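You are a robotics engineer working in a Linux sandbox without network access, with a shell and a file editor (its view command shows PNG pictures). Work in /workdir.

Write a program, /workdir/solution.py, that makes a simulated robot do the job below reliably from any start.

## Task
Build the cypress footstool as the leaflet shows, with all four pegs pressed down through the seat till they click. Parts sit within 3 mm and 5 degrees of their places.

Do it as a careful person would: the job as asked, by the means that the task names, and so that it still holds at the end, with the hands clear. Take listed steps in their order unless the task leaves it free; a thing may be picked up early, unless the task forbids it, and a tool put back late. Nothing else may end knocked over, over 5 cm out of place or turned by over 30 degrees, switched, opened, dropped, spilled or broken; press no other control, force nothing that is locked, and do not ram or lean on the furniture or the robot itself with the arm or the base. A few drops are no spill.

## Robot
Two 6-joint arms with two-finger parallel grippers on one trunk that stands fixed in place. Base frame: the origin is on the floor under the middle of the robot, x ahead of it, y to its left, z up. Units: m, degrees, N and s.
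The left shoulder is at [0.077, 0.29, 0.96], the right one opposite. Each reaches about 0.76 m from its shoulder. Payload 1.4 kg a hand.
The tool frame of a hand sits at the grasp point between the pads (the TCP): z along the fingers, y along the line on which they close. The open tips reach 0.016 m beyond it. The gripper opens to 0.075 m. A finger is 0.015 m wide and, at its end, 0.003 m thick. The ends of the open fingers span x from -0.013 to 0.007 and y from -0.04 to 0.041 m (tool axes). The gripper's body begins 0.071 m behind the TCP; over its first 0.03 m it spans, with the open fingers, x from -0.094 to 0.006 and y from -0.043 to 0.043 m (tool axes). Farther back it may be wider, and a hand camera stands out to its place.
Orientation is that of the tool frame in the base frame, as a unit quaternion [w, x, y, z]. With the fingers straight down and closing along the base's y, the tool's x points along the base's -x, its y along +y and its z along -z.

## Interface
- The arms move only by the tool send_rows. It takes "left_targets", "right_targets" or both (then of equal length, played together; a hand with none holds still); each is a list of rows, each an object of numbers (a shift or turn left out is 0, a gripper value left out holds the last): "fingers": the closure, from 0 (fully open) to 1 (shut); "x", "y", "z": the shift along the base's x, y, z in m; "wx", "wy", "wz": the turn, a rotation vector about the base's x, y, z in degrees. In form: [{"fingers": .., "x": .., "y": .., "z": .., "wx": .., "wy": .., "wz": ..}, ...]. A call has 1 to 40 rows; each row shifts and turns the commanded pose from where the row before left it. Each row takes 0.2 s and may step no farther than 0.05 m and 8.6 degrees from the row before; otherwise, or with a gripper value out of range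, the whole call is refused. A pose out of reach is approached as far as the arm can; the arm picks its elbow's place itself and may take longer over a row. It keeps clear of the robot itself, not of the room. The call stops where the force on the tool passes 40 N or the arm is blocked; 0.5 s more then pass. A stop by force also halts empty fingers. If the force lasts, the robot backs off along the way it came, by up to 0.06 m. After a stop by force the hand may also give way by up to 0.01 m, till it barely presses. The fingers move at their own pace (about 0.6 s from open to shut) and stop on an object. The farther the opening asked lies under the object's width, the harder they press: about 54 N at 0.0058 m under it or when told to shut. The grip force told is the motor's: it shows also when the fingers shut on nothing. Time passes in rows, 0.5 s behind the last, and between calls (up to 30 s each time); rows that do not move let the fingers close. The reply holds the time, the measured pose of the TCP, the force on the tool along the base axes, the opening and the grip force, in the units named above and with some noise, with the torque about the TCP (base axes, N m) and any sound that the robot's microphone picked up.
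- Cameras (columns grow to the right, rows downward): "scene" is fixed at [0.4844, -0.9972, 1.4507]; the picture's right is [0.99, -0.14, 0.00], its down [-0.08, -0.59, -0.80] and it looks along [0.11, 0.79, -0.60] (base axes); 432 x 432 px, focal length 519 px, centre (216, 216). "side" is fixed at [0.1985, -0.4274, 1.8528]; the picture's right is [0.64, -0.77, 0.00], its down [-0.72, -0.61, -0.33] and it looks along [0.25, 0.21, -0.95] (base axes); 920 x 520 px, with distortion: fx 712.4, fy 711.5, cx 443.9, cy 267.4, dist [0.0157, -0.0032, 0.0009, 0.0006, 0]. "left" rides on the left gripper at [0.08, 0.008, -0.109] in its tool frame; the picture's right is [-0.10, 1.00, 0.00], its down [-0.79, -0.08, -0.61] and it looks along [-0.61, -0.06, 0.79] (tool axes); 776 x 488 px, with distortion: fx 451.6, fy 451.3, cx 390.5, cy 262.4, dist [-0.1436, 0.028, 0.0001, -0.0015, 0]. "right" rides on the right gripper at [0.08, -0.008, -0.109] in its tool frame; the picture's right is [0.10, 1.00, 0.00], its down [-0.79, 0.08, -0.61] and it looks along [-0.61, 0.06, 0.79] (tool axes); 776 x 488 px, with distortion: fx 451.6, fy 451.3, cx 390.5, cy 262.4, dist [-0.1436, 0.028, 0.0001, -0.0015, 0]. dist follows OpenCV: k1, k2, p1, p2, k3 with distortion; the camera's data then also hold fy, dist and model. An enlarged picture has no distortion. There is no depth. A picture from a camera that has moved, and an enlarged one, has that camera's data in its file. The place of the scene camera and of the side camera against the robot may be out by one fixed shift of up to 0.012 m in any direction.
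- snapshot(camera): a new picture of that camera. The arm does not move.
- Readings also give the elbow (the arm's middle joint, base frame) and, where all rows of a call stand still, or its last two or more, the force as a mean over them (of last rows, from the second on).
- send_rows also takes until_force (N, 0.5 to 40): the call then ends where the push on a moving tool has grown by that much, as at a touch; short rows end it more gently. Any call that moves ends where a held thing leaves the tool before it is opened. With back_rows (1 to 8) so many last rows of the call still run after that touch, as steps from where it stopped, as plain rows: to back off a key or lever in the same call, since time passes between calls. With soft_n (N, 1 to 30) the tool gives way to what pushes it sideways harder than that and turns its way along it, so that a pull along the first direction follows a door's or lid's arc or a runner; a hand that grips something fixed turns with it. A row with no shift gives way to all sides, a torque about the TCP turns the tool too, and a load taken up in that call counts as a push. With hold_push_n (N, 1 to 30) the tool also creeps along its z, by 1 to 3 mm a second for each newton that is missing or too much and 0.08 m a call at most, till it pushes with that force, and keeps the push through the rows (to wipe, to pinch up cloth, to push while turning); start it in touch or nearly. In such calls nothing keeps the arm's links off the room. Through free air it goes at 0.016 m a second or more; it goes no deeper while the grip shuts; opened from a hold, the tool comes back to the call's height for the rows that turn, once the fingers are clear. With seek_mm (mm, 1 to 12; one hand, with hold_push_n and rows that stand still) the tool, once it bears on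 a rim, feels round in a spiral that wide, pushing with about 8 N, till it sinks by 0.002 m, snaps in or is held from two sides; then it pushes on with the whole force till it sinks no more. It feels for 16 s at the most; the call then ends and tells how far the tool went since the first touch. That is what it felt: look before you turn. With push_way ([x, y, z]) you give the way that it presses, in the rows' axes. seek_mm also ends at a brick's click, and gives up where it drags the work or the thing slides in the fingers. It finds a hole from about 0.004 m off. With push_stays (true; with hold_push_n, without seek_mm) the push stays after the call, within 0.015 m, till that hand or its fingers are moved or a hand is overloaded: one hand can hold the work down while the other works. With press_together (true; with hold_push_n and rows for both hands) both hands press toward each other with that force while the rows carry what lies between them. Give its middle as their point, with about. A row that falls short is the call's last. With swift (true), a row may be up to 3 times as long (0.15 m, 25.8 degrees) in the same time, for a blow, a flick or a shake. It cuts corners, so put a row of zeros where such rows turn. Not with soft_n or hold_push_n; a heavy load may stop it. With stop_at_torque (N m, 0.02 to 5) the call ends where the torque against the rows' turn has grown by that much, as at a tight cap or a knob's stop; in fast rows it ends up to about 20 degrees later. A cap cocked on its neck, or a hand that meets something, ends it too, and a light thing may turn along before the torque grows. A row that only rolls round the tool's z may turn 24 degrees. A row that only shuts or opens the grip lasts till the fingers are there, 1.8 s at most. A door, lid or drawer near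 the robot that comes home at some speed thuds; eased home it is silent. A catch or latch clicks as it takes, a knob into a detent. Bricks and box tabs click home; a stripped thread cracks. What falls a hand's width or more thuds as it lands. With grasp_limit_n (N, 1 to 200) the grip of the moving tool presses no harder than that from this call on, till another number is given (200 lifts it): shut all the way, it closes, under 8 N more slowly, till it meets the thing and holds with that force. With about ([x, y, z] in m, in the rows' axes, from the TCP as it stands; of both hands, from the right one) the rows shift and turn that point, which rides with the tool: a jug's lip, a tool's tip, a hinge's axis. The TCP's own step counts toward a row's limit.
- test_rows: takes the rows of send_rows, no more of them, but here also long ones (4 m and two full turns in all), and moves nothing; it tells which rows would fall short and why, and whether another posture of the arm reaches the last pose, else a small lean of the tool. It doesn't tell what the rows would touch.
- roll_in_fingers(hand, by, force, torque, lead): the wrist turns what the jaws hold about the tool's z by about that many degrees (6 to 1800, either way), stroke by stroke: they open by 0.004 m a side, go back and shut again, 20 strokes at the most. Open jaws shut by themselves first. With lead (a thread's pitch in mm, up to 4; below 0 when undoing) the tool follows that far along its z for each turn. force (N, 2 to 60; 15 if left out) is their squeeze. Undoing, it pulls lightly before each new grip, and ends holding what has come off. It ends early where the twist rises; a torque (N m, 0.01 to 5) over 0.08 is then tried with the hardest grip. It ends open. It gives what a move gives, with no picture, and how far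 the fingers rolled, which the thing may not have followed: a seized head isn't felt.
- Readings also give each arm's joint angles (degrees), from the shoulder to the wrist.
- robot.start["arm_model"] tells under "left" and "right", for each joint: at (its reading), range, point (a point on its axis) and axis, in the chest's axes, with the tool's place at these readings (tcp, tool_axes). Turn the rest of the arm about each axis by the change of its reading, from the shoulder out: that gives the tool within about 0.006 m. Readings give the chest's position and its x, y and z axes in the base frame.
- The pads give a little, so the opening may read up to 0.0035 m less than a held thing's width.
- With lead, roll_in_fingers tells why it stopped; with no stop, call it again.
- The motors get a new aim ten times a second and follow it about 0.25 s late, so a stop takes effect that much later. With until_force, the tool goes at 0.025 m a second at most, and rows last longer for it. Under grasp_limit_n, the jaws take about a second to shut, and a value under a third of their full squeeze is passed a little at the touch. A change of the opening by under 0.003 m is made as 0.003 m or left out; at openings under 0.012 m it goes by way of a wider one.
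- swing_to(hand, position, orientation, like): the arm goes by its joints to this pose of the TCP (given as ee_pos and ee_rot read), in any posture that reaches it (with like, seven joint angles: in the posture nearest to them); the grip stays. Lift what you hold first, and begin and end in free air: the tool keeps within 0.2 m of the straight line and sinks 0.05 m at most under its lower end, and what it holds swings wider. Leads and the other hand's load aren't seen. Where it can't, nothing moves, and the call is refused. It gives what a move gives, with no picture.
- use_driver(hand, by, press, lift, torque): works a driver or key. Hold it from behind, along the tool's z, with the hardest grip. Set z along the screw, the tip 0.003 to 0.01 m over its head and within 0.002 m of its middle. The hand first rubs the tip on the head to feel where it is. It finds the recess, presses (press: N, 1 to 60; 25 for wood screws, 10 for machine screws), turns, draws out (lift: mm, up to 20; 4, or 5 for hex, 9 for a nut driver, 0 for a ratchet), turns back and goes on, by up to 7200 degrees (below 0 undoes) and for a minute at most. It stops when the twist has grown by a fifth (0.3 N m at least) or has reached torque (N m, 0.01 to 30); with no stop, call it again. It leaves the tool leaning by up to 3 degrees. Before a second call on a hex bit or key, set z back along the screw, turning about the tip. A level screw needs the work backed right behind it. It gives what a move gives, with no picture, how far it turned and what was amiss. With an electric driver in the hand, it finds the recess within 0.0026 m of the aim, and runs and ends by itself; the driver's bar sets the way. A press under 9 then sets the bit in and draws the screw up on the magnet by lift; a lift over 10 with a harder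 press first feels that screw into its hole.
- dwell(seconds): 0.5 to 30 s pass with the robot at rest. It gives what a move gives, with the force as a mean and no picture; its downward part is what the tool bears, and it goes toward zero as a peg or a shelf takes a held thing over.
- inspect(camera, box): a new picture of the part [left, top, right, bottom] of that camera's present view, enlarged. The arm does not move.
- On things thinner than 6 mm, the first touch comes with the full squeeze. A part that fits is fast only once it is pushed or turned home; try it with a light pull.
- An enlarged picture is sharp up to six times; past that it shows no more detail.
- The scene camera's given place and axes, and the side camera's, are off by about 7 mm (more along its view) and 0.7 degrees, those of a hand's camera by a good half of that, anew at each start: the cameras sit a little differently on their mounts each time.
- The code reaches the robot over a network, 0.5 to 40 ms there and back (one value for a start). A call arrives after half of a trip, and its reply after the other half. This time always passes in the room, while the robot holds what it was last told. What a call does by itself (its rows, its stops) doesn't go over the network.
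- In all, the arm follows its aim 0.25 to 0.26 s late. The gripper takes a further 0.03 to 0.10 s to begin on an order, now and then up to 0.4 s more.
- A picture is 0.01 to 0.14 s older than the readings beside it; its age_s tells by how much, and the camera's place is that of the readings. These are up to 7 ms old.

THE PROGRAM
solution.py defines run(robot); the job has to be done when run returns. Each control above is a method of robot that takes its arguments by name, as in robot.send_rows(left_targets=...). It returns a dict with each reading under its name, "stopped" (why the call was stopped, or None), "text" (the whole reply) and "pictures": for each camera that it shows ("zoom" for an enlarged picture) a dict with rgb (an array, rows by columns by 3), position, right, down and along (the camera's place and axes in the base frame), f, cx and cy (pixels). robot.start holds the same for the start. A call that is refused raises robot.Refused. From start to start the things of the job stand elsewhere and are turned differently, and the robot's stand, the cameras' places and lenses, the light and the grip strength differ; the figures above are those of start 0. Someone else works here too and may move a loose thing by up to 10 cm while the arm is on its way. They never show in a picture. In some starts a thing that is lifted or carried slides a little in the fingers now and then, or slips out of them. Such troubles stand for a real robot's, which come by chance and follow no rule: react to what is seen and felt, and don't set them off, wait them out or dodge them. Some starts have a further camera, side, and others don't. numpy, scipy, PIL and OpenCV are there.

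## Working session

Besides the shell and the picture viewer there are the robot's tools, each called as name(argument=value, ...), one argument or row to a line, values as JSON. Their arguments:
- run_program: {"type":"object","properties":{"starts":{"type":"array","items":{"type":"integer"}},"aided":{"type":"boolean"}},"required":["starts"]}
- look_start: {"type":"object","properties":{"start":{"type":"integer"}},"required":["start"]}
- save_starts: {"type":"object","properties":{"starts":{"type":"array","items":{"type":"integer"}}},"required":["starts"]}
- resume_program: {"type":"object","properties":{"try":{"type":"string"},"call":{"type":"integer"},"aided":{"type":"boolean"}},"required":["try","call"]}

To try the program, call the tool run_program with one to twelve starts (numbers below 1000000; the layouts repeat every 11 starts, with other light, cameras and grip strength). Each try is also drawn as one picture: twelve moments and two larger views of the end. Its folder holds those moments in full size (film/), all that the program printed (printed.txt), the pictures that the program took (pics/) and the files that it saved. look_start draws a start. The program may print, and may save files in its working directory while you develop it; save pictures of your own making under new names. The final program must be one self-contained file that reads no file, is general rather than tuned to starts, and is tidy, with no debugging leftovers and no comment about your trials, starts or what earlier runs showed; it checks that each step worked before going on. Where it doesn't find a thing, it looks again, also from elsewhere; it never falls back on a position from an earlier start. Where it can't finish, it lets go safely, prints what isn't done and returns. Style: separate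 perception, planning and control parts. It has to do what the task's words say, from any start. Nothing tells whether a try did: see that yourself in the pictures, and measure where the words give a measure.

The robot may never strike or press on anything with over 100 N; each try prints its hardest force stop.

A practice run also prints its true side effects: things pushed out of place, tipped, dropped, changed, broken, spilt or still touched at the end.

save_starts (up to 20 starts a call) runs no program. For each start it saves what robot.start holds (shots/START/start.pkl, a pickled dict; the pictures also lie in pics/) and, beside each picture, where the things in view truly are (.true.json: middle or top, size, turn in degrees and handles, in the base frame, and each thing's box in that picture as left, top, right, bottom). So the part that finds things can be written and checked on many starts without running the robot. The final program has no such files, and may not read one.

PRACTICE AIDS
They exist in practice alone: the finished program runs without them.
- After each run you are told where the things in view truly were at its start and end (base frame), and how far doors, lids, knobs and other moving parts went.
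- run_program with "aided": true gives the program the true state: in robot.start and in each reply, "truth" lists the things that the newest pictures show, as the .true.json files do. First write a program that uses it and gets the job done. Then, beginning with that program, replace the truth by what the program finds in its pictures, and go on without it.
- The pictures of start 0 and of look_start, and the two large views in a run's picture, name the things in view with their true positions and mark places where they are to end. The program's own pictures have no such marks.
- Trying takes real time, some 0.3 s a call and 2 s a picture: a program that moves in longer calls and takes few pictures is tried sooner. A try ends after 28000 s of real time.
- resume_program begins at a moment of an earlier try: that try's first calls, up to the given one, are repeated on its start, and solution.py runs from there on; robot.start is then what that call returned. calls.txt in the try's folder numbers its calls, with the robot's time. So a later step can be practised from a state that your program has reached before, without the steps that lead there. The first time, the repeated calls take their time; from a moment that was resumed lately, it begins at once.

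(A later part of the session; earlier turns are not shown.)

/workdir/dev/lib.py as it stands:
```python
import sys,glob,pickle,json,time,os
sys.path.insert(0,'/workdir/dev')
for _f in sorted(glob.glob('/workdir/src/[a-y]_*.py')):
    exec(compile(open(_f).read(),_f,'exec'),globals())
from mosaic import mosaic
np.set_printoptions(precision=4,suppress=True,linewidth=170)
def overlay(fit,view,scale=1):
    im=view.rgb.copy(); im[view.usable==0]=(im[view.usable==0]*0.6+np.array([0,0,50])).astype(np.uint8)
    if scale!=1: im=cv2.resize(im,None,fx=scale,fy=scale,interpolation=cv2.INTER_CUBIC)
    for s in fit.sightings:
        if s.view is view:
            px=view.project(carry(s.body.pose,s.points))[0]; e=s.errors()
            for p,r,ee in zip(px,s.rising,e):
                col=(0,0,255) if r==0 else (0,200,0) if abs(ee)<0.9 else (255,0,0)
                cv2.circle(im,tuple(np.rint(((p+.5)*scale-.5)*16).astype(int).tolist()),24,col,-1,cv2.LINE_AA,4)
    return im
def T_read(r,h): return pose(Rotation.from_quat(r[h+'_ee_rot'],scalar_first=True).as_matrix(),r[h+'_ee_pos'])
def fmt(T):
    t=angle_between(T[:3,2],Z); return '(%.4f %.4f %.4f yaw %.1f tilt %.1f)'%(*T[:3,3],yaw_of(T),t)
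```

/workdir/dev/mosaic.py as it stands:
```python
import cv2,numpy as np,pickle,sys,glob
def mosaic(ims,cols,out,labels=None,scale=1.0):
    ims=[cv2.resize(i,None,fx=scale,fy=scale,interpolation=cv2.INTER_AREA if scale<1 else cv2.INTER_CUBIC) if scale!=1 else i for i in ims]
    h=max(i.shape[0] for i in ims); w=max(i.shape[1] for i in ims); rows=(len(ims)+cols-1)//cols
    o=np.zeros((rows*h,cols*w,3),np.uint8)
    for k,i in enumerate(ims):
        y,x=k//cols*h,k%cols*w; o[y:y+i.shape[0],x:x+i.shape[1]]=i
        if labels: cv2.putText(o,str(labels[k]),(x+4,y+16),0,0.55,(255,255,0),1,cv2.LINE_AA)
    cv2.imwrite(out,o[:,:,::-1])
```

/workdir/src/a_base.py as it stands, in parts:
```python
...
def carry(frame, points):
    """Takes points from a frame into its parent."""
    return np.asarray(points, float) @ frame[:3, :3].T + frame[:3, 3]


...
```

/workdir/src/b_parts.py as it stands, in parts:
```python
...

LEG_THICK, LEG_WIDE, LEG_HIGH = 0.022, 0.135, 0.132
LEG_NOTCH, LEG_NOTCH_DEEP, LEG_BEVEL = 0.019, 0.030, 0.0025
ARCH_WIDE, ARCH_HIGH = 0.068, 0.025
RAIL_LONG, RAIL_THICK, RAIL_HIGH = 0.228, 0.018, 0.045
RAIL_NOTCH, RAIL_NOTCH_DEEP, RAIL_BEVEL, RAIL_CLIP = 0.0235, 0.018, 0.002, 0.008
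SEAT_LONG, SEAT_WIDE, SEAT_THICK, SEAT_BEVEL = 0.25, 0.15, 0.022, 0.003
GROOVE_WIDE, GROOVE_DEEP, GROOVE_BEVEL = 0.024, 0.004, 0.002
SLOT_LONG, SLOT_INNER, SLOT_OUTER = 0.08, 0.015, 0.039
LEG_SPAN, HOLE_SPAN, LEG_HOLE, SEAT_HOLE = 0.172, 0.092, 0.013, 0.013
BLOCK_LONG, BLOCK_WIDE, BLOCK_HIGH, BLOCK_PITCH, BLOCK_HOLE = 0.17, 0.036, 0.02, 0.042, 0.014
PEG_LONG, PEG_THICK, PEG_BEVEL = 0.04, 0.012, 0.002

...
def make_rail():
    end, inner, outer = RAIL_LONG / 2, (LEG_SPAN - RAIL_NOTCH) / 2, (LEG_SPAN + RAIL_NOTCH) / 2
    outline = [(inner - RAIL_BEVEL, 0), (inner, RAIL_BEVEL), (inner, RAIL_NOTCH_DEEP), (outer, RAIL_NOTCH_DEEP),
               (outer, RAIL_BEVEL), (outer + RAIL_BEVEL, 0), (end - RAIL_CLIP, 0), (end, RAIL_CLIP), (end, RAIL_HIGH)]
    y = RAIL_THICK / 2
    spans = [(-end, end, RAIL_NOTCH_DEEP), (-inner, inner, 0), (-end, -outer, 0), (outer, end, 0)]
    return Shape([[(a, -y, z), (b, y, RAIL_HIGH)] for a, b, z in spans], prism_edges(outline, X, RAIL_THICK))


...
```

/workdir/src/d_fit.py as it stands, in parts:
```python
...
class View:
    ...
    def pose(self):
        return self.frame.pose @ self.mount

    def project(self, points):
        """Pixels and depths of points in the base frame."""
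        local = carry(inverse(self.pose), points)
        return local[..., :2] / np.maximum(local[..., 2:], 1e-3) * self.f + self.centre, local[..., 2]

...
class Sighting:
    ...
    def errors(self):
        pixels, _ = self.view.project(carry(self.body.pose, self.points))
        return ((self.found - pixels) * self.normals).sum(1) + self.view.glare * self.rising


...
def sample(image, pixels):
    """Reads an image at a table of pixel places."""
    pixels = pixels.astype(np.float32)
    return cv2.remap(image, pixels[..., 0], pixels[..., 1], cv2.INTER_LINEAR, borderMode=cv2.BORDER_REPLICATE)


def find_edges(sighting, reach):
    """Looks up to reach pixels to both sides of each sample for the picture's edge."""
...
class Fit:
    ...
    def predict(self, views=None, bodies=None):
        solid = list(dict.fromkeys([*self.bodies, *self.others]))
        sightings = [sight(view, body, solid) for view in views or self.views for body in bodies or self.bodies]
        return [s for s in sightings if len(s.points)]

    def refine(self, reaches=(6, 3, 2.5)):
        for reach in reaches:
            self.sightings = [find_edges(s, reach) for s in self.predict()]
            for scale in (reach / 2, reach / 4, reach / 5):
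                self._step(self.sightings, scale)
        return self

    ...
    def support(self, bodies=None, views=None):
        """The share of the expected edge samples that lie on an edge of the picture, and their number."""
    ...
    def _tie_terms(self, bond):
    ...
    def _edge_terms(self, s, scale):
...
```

View /workdir/view/m1.png

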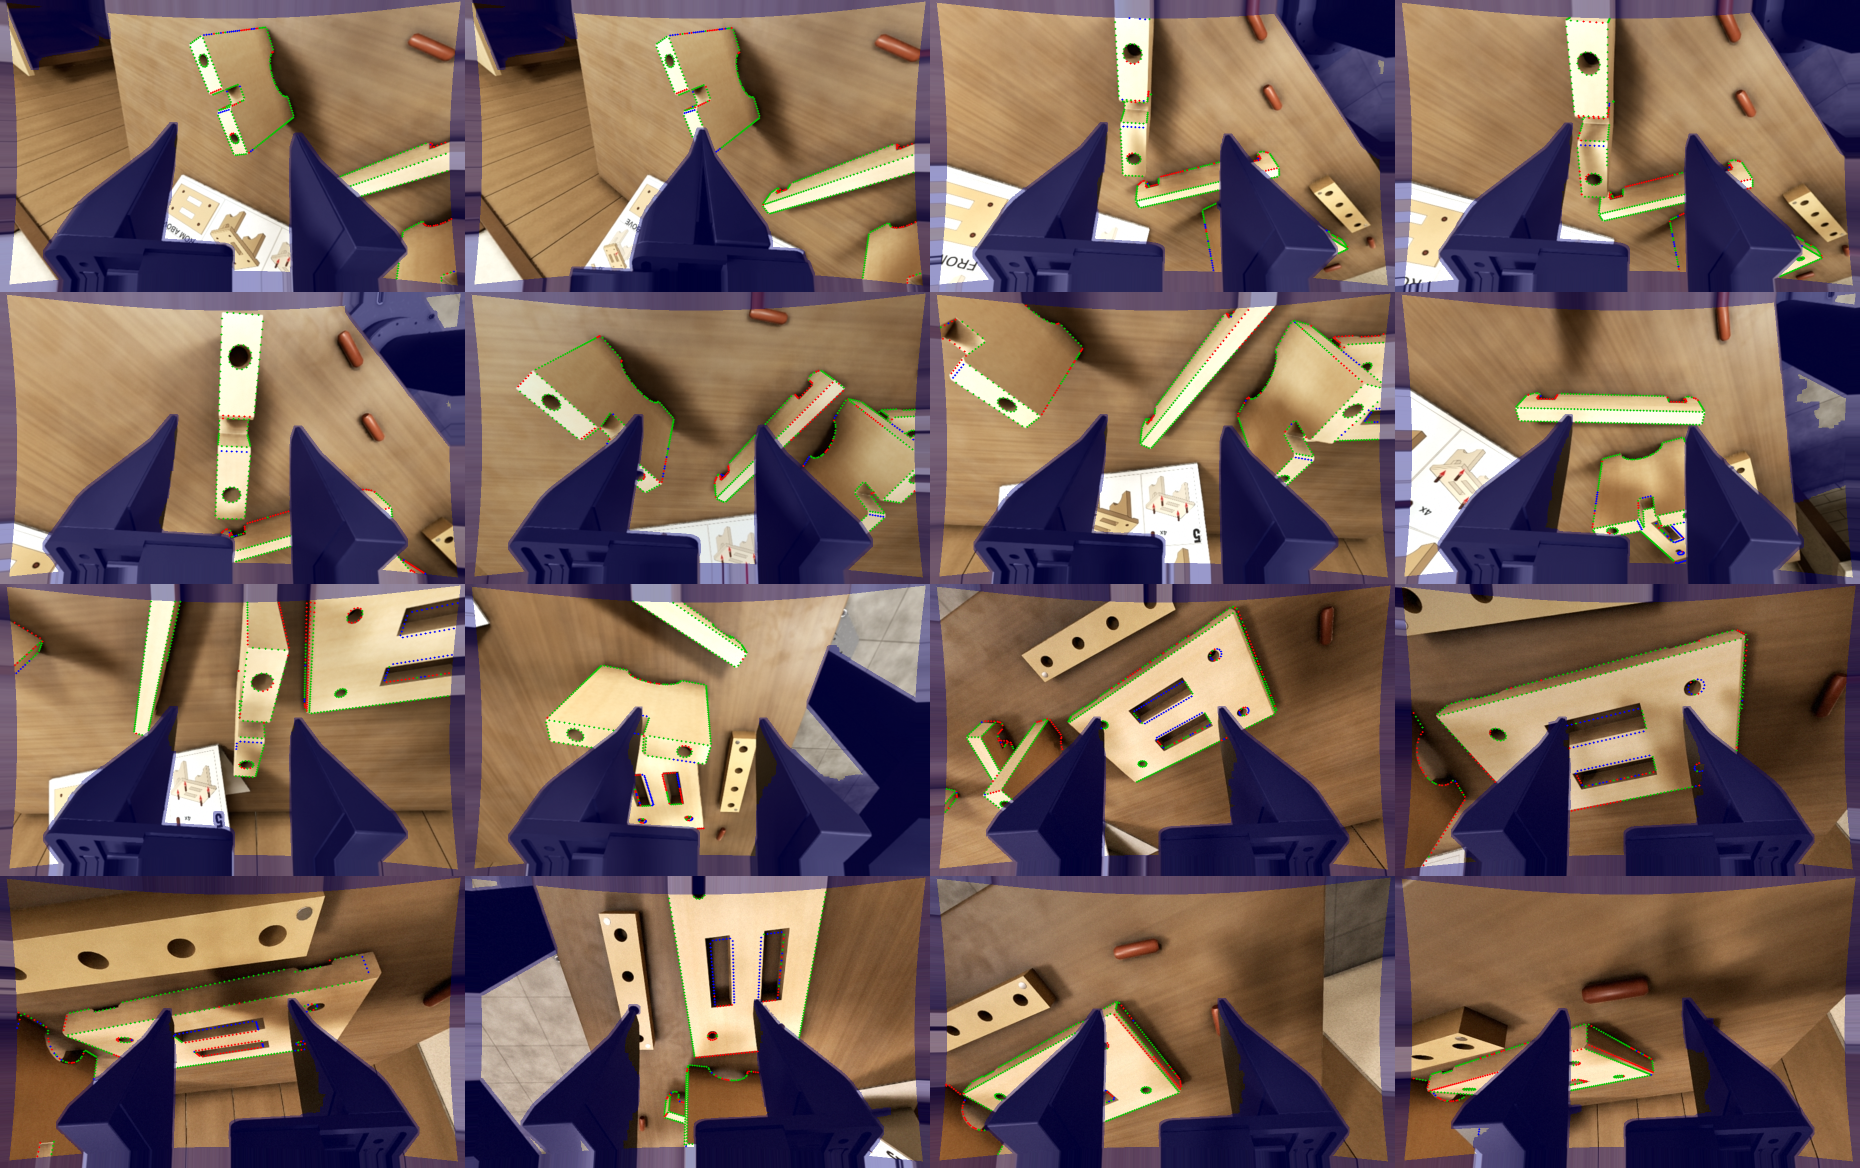

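```bash
cd /workdir; cat > dev/meas2.py <<'EOF'
import lib
from lib import *
from scipy.spatial import cKDTree
views,B,ties=pickle.load(open('dev/meas.pkl','rb'))
G=lib.__dict__
G.update(SLOT_INNER=0.013,SLOT_OUTER=0.037,LEG_SPAN=0.17)
names='LEG_THICK LEG_WIDE LEG_HIGH LEG_NOTCH LEG_NOTCH_DEEP LEG_BEVEL ARCH_WIDE ARCH_HIGH RAIL_LONG RAIL_THICK RAIL_HIGH RAIL_NOTCH RAIL_NOTCH_DEEP RAIL_BEVEL RAIL_CLIP SEAT_WIDE SEAT_THICK SEAT_BEVEL GROOVE_WIDE GROOVE_DEEP GROOVE_BEVEL SLOT_LONG SLOT_INNER SLOT_OUTER LEG_SPAN HOLE_SPAN LEG_HOLE SEAT_HOLE BLOCK_LONG BLOCK_WIDE BLOCK_HIGH BLOCK_PITCH BLOCK_HOLE'.split()
for n in names: G[n]+=1.23e-6
mk=dict(leg=make_leg,rail=make_rail,seat=make_seat,block=make_block)
for it,reach in enumerate([10,8,6,5,4,3,3,2.5,2.5]):
    base={k:m() for k,m in mk.items()}
    for b in B: b.shape=base[b.name]
    dP={}
    for k in mk:
        l=[]
        for n in names:
            G[n]+=1e-9; l.append((mk[k]().points-base[k].points)/1e-9); G[n]-=1e-9
        dP[k]=np.stack(l,-1)
    f=Fit(views,B,ties); f.sightings=[find_edges(s,reach) for s in f.predict()]
    E=[];J=[]
    for t in ties:
        e,j=f._tie_terms(t); E.append(e); J.append(np.c_[j,np.zeros((6,len(names)))])
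    for s in f.sightings:
        e,j=f._edge_terms(s,reach/4); idx=cKDTree(s.body.shape.points).query(s.points)[1]
        way=j[:,f.slots[s.body]][:,:3]@s.body.pose[:3,:3]
        E.append(e);J.append(np.c_[j,np.einsum('ni,nik->nk',way,dP[s.body.name][idx])])
    E=np.concatenate(E);J=np.vstack(J); H=J.T@J; n0=6*len(f.frames)
    H[np.arange(n0,f.size),np.arange(n0,f.size)]+=1/0.3**2; H[np.arange(f.size,len(H)),np.arange(f.size,len(H))]+=1/0.003**2
    C=np.linalg.inv(H); d=C@J.T@E
    for fr,sl in f.slots.items(): fr.pose=pose(cv2.Rodrigues(d[sl][3:])[0]@fr.pose[:3,:3],fr.pose[:3,3]+d[sl][:3])
    for v,m in zip(views,d[n0:]): v.glare+=m
    for n,x in zip(names,d[f.size:]): G[n]+=x
    print(it,f.support())
print(', '.join('%s %.2f(%.2f)'%(n,G[n]*1000,s*1000) for n,s in zip(names,np.sqrt(np.diag(C))[f.size:])))
print([fmt(b.pose) for b in B]); print(np.round([v.glare for v in views],2))
for b in B: b.shape=mk[b.name]()
f.refine((2.5,))
def rect(v,T,u,w,o,ur,wr,s=5000):
    a,b=np.meshgrid(np.arange(*ur,1/s),np.arange(wr[1],wr[0],-1/s))
    return sample(v.rgb,v.project(carry(T,o+a[...,None]*u+b[...,None]*w))[0])
fix=[v for v in views if v.mount[0,3]==0]
hv=[v for v in views if v.mount[0,3]!=0]
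ims=[rect(fix[5],B[2].pose,X,Z,-Y*0.009,(0.06,0.12),(-0.005,0.05),8000),rect(hv[7],B[2].pose,X,Z,-Y*0.009,(0.06,0.12),(-0.005,0.05),8000),rect(hv[12],B[3].pose,X,Z,Y*0.075,(-0.13,-0.06),(-0.005,0.03),8000),rect(fix[3],B[0].pose,Y,Z,X*0.011,(-0.03,0.03),(0.09,0.14),8000)]
ims+=[cv2.resize(overlay(f,v),None,fx=0.65,fy=0.65,interpolation=cv2.INTER_AREA) for v in (hv[10],hv[12])]
mosaic(ims,3,'view/m1.png')
pickle.dump((views,B,ties),open('dev/meas2.pkl','wb'))
EOF
python3 dev/meas2.py
```

```text
0 (np.float64(0.5127168740719973), np.float64(5722.362172867146))
1 (np.float64(0.7790452822818172), np.float64(8486.924452750036))
2 (np.float64(0.8379240209978082), np.float64(9131.882413066822))
3 (np.float64(0.8801173315161165), np.float64(9595.485827821314))
4 (np.float64(0.8980387809279303), np.float64(9802.856391178539))
5 (np.float64(0.9006071663557385), np.float64(9847.975523964818))
6 (np.float64(0.900637876213382), np.float64(9885.205185885197))
7 (np.float64(0.9015390423516592), np.float64(9875.771639960185))
8 (np.float64(0.901539470964704), np.float64(9876.440972013563))
LEG_THICK 21.84(0.03), LEG_WIDE 134.72(0.04), LEG_HIGH 131.30(0.06), LEG_NOTCH 19.29(0.04), LEG_NOTCH_DEEP 29.40(0.06), LEG_BEVEL 2.11(0.04), ARCH_WIDE 68.47(0.12), ARCH_HIGH 25.72(0.06), RAIL_LONG 228.03(0.10), RAIL_THICK 17.81(0.03), RAIL_HIGH 43.49(0.05), RAIL_NOTCH 23.80(0.11), RAIL_NOTCH_DEEP 19.70(0.10), RAIL_BEVEL 1.50(0.29), RAIL_CLIP 10.04(0.19), SEAT_WIDE 150.00(0.05), SEAT_THICK 21.15(0.04), SEAT_BEVEL 3.70(0.02), GROOVE_WIDE 24.00(3.00), GROOVE_DEEP 3.83(0.08), GROOVE_BEVEL 2.00(3.00), SLOT_LONG 84.32(0.09), SLOT_INNER 17.90(0.03), SLOT_OUTER 36.59(0.06), LEG_SPAN 170.30(0.07), HOLE_SPAN 92.18(0.04), LEG_HOLE 12.98(0.04), SEAT_HOLE 13.55(0.06), BLOCK_LONG 175.31(0.09), BLOCK_WIDE 36.08(0.04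), BLOCK_HIGH 19.30(0.05), BLOCK_PITCH 45.04(0.03), BLOCK_HOLE 13.40(0.05)
['(0.5069 -0.1583 0.7400 yaw -98.6 tilt 0.0)', '(0.4386 -0.4462 0.7400 yaw -50.8 tilt 0.0)', '(0.5050 -0.2613 0.7400 yaw -28.6 tilt 0.0)', '(0.5121 0.0296 0.7400 yaw 97.1 tilt 0.0)', '(0.3750 0.0005 0.7400 yaw -90.0 tilt 0.0)']
[0.29 0.31 0.32 0.27 0.29 0.35 0.37 0.33 0.21 0.36 0.18 0.23 0.19 0.15 0.15 0.19 0.25 0.17 0.19 0.24 0.19 0.13 0.25 0.18]
```

View /workdir/view/m1.png

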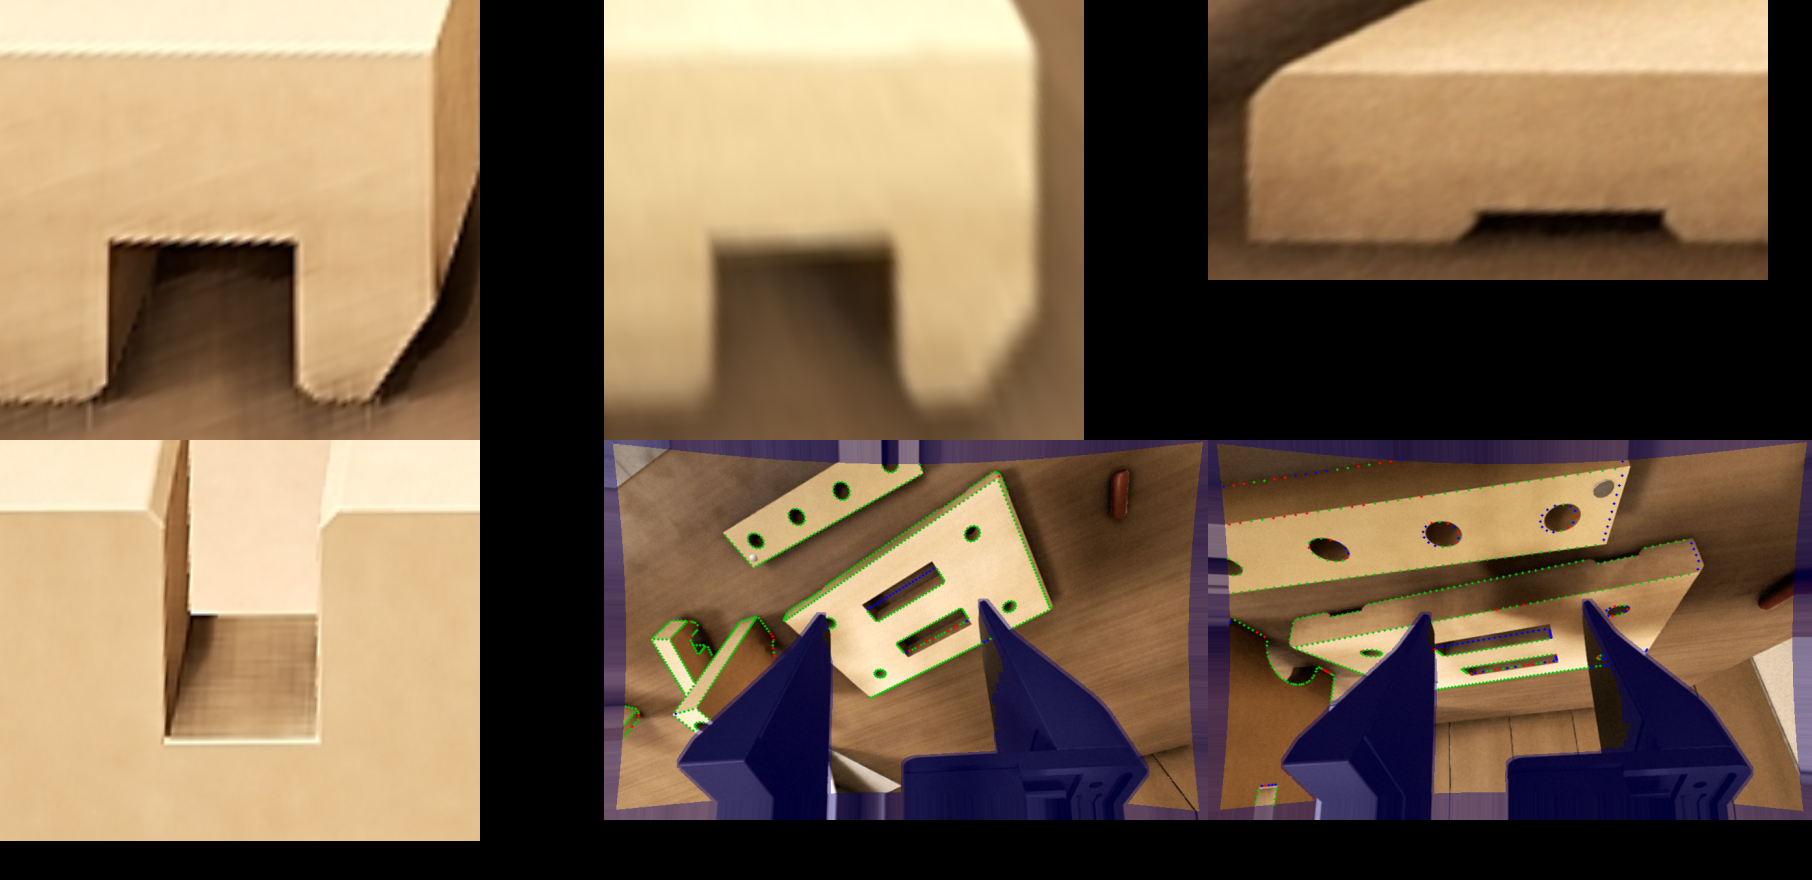

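```bash
cd /workdir; cat > dev/meas3.py <<'EOF'
from lib import *
views,B,ties=pickle.load(open('dev/meas2.pkl','rb'))
fix=[v for v in views if v.mount[0,3]==0]; hv=[v for v in views if v.mount[0,3]!=0]
for v in (fix[6],fix[7],hv[10],hv[13]):
    ys=np.arange(-0.08,0.08,0.0001); P=np.stack([np.stack([ys*0+x,ys,ys*0+0.0213],1) for x in (-0.01,0,0.01)])
    g=sample(v.grey,v.project(carry(B[3].pose,P))[0]).mean(0); d=np.abs(np.convolve(np.gradient(g),np.ones(7),'same'))
    print([round(ys[i]*1000,1) for i in range(10,len(d)-10) if d[i]==d[i-10:i+10].max() and d[i]>18])
EOF
python3 dev/meas3.py
```

```text
[np.float64(-75.1), np.float64(-44.0), np.float64(-36.1), np.float64(-18.1), np.float64(18.0), np.float64(24.8), np.float64(44.2), np.float64(75.2)]
[np.float64(-75.1), np.float64(-44.1), np.float64(-38.3), np.float64(-18.2), np.float64(18.0), np.float64(22.0), np.float64(44.1), np.float64(51.3), np.float64(64.8), np.float64(74.9), np.float64(77.4)]
[np.float64(-74.9), np.float64(-43.6), np.float64(-18.0), np.float64(18.2), np.float64(44.1), np.float64(75.3)]
[np.float64(-74.9), np.float64(-43.9), np.float64(-18.0), np.float64(18.1), np.float64(44.0), np.float64(75.0)]
```

```bash
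cd /workdir; python3 - <<'EOF'
import re
s=open('src/b_parts.py').read()
a=s.index('LEG_THICK, LEG_WIDE'); b=s.index('PEG_LONG')
s=s[:a]+'''LEG_THICK, LEG_WIDE, LEG_HIGH = 0.022, 0.135, 0.132
LEG_NOTCH, LEG_NOTCH_DEEP, LEG_BEVEL = 0.0192, 0.0295, 0.002
ARCH_WIDE, ARCH_HIGH = 0.068, 0.026
RAIL_LONG, RAIL_THICK, RAIL_HIGH = 0.228, 0.018, 0.0445
RAIL_NOTCH, RAIL_NOTCH_DEEP, RAIL_BEVEL, RAIL_CLIP = 0.0235, 0.020, 0.002, (0.008, 0.012)
SEAT_LONG, SEAT_WIDE, SEAT_THICK, SEAT_BEVEL = 0.25, 0.15, 0.022, 0.004
GROOVE_WIDE, GROOVE_DEEP, GROOVE_BEVEL = 0.0235, 0.004, 0.0025
SLOT_LONG, SLOT_INNER, SLOT_OUTER = 0.084, 0.018, 0.044
LEG_SPAN, HOLE_SPAN, LEG_HOLE, SEAT_HOLE = 0.17, 0.092, 0.013, 0.0135
BLOCK_LONG, BLOCK_WIDE, BLOCK_HIGH, BLOCK_PITCH, BLOCK_HOLE = 0.175, 0.036, 0.02, 0.045, 0.0134
'''+s[b:]
s=s.replace('(end - RAIL_CLIP, 0), (end, RAIL_CLIP)','(end - RAIL_CLIP[0], 0), (end, RAIL_CLIP[1])')
open('src/b_parts.py','w').write(s)
s=open('dev/meas2.py').read().replace("G.update(SLOT_INNER=0.013,SLOT_OUTER=0.037,LEG_SPAN=0.17)","").replace(' RAIL_CLIP','')
s=s[:s.index('def rect')]+'''
for name in mk:
  for kind in (0,1):
    r=[]
    for s in f.sightings:
        if s.body.name==name and (s.view.mount[0,3]==0)==kind:
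            m=(s.points[:,2]<1e-4)&(s.rising!=0); P=carry(s.body.pose,s.points)
            k=((s.view.project(P+Z*0.001)[0]-s.view.project(P)[0])*s.normals).sum(1); m&=np.abs(k)>0.3
            if m.sum()>5: r.append(np.median((s.errors()/k)[m]))
    print(name,kind,np.round(r,1))
'''
open('dev/meas2.py','w').write(s)
EOF
python3 dev/meas.py | cut -c1-130; python3 dev/meas2.py
```

```text
side (np.float64(0.9150831702398238), np.float64(268.3890997217757)) (array([ 0.0073,  0.009 , -0.0017]), array([0.3704, 0.4869, 0
[[ 0.3893  0.0906  0.76  ]
 [ 0.3569  0.0846  0.76  ]
 [ 0.3605 -0.0867  0.76  ]
 [ 0.3936 -0.087   0.76  ]]
scene (np.float64(0.9489266407572287), np.float64(258.41809156149145)) (array([0.0053, 0.0042, 0.0019]), array([-0.2881, -0.0801, 
open 0.89 299 [ 2.4 -0.1 -0.3] [-0.1  0.2 -2.1] dq [-0.3  2.  -2.8  2.3  0.1  2.3] [  6.7  22.6  87.2  69.6 126.6  -0.8] 0.11 0.4s
shut 0.89 330 [ 2.4  0.1 -0. ] [-0.2  0.3 -2.1] dq [-0.3  2.1 -2.8  2.4  0.2  2.3] [  6.8  22.6  87.2  69.5 126.8  -0.9] 0.12 0.3s
r0 0.84 220 [0.8 0.2 0.1] [-0.2  1.2 -2.1] dq [ 0.2  1.7 -2.4  1.9  0.6  2.3] [-14.5  30.6  77.   72.4  90.3 -54. ] 0.07 0.6s
r1 0.83 256 [0.9 0.8 0. ] [-0.1  1.2 -2. ] dq [ 0.2  1.7 -2.4  2.   0.4  2.2] [-14.6  31.3  82.6  66.   89.8 -53.5] 0.05 0.5s
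r2 0.84 200 [ 1.7 -0.3 -1.5] [-0.3  0.7 -2.1] dq [-0.2  2.3 -3.4  2.2  0.   2. ] [-11.6  48.4  61.8  79.5 101.4 -49.6] 0.06 0.5s
r3 0.88 463 [ 0.9  0.3 -0.4] [-0.1  1.4 -2.3] dq [ 0.   1.7 -2.1  1.9  0.4  2.2] [-9.2 27.3 84.5 68.5 90.2 -9.2] 0.16 0.3s
r4 0.83 473 [ 1.   0.7 -1. ] [ 0.1  1.5 -1.9] dq [ 0.   1.8 -2.6  2.3  0.3  1.9] [ 0.4 29.4 80.3 60.1 89.9  0.4] 0.13 0.5s
r5 0.90 348 [-0.1  0.9 -1. ] [-1.2  1.1 -2.7] dq [ 0.4  1.7 -2.2  1.7  1.1  3.1] [  4.9  35.4  71.5  73.   90.  -54.9] 0.13 0.3s
r6 0.81 421 [ 1.8 -2.3 -2.9] [-0.2  1.3 -2. ] dq [-0.4  1.8 -2.3  2.2  0.2  1.7] [17.8 35.1 75.9 55.7 96.7 26. ] -0.05 0.6s
r7 0.86 299 [ 1.3 -2.  -3.5] [-1.5  0.5 -2.4] dq [ 0.1  1.6 -1.5  0.8  1.2  2.4] [ 20.4  33.7  74.8  71.5  90.  -69.4] 0.13 0.4s
l0 0.95 497 [ 5.1  2.3 -2.3] [ 2.4 -1.  -0.5] dq [ 0.3  2.4 -3.9  2.1  2.5 -0.2] [33.6 53.2 40.9 85.6 90.  13.8] -0.05 0.6s
l1 0.85 343 [ 2.5  1.9 -2.3] [ 2.5 -0.8 -0.8] dq [ 0.6  1.6 -2.6  1.6  2.6 -0.1] [29.6 61.1 49.1 70.2 89.9 29.4] 0.05 0.4s
l2 0.82 298 [-1.5  8.4  1.6] [ 2.  -0.  -0.3] dq [-0.1 -0.6  0.6  1.   1.2 -1.1] [ 40.5  35.1 105.6  15.8 109.   36.5] 0.15 0.4s
l3 0.97 344 [ 4.5 -3.4 -1.2] [ 2.8 -1.3 -0.9] dq [ 1.1  4.5 -7.9  4.   3.   0.3] [ 36.7  57.3  37.7  84.9  90.1 -46.1] 0.05 0.2s
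l4 0.94 283 [3.3 2.5 0.8] [ 2.6 -0.  -1. ] dq [ 0.6  1.  -1.7  1.3  2.5 -0.4] [16.3 32.7 92.9 54.5 89.7  0.2] 0.11 0.2s
l5 0.78 198 [3.1 5.5 0.9] [2.3 0.  0.5] dq [ 0.   0.3 -1.3  1.8  2.1 -0.6] [ 19.6  20.6 138.2  -8.9  92.    3.1] 0.14 0.4sTraceback (most recent call last):
  File "/workdir/dev/meas2.py", line 17, in <module>
    G[n]+=1e-9; l.append((mk[k]().points-base[k].points)/1e-9); G[n]-=1e-9
                          ~~~~~~~~~~~~~~^~~~~~~~~~~~~~~
ValueError: operands could not be broadcast together with shapes (376,3) (368,3) 
```

```bash
cd /workdir; sed -i 's/for n in names: G\[n\]+=1.23e-6/for n in names: G[n]+=np.random.rand()*3e-6/' dev/meas2.py; python3 dev/meas2.py | tail -12
```

```text
8 (np.float64(0.9332993207846667), np.float64(10323.234692278595))
LEG_THICK 21.83(0.03), LEG_WIDE 134.71(0.04), LEG_HIGH 131.27(0.06), LEG_NOTCH 19.29(0.04), LEG_NOTCH_DEEP 29.37(0.06), LEG_BEVEL 2.12(0.04), ARCH_WIDE 68.45(0.11), ARCH_HIGH 25.67(0.06), RAIL_LONG 228.05(0.10), RAIL_THICK 17.78(0.03), RAIL_HIGH 43.46(0.05), RAIL_NOTCH 23.82(0.11), RAIL_NOTCH_DEEP 19.67(0.10), RAIL_BEVEL 1.47(0.29), SEAT_WIDE 150.01(0.05), SEAT_THICK 21.06(0.03), SEAT_BEVEL 3.70(0.02), GROOVE_WIDE 23.50(3.00), GROOVE_DEEP 3.81(0.08), GROOVE_BEVEL 2.50(3.00), SLOT_LONG 84.37(0.07), SLOT_INNER 17.90(0.03), SLOT_OUTER 44.20(0.03), LEG_SPAN 170.32(0.06), HOLE_SPAN 92.17(0.04), LEG_HOLE 12.99(0.03), SEAT_HOLE 13.57(0.05), BLOCK_LONG 175.31(0.09), BLOCK_WIDE 36.04(0.03), BLOCK_HIGH 19.31(0.05), BLOCK_PITCH 45.07(0.03), BLOCK_HOLE 13.45(0.05)
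['(0.5069 -0.1583 0.7400 yaw -98.6 tilt 0.0)', '(0.4386 -0.4461 0.7400 yaw -50.8 tilt 0.0)', '(0.5050 -0.2613 0.7400 yaw -28.6 tilt 0.0)', '(0.5121 0.0296 0.7400 yaw 97.1 tilt 0.0)', '(0.3750 0.0005 0.7400 yaw -90.0 tilt 0.0)']
[0.3  0.32 0.33 0.29 0.3  0.36 0.38 0.34 0.25 0.38 0.2  0.24 0.32 0.2  0.17 0.21 0.27 0.19 0.22 0.23 0.21 0.15 0.25 0.18]
leg 0 [ 0.1 -0.  -0.1  0.  -1.7 -1.6  0.4  0.   0.1 -0.1  0.2 -0.   0.1 -0.9 -0.2 -0.7 -0.6 -1.  -0.7 -0.4]
leg 1 [-0.4 -0.2 -0.2  0.1 -0.1 -0.  -0.5]
rail 0 [ 0.1  0.1  0.3  0.4  0.6  0.1  0.1  0.1 -0.3]
rail 1 [-0.  -0.2  0. ]
seat 0 [ 0.6  0.3 -0.  -0.   0.2 -4.2  0.3  0.  -0.  -0.   0. ]
seat 1 [ 0.   0.4 -0.1]
block 0 [-0.3 -1.   1.5  2.   0.2  0.2 -1.1 -0.7]
block 1 [-0.]
```

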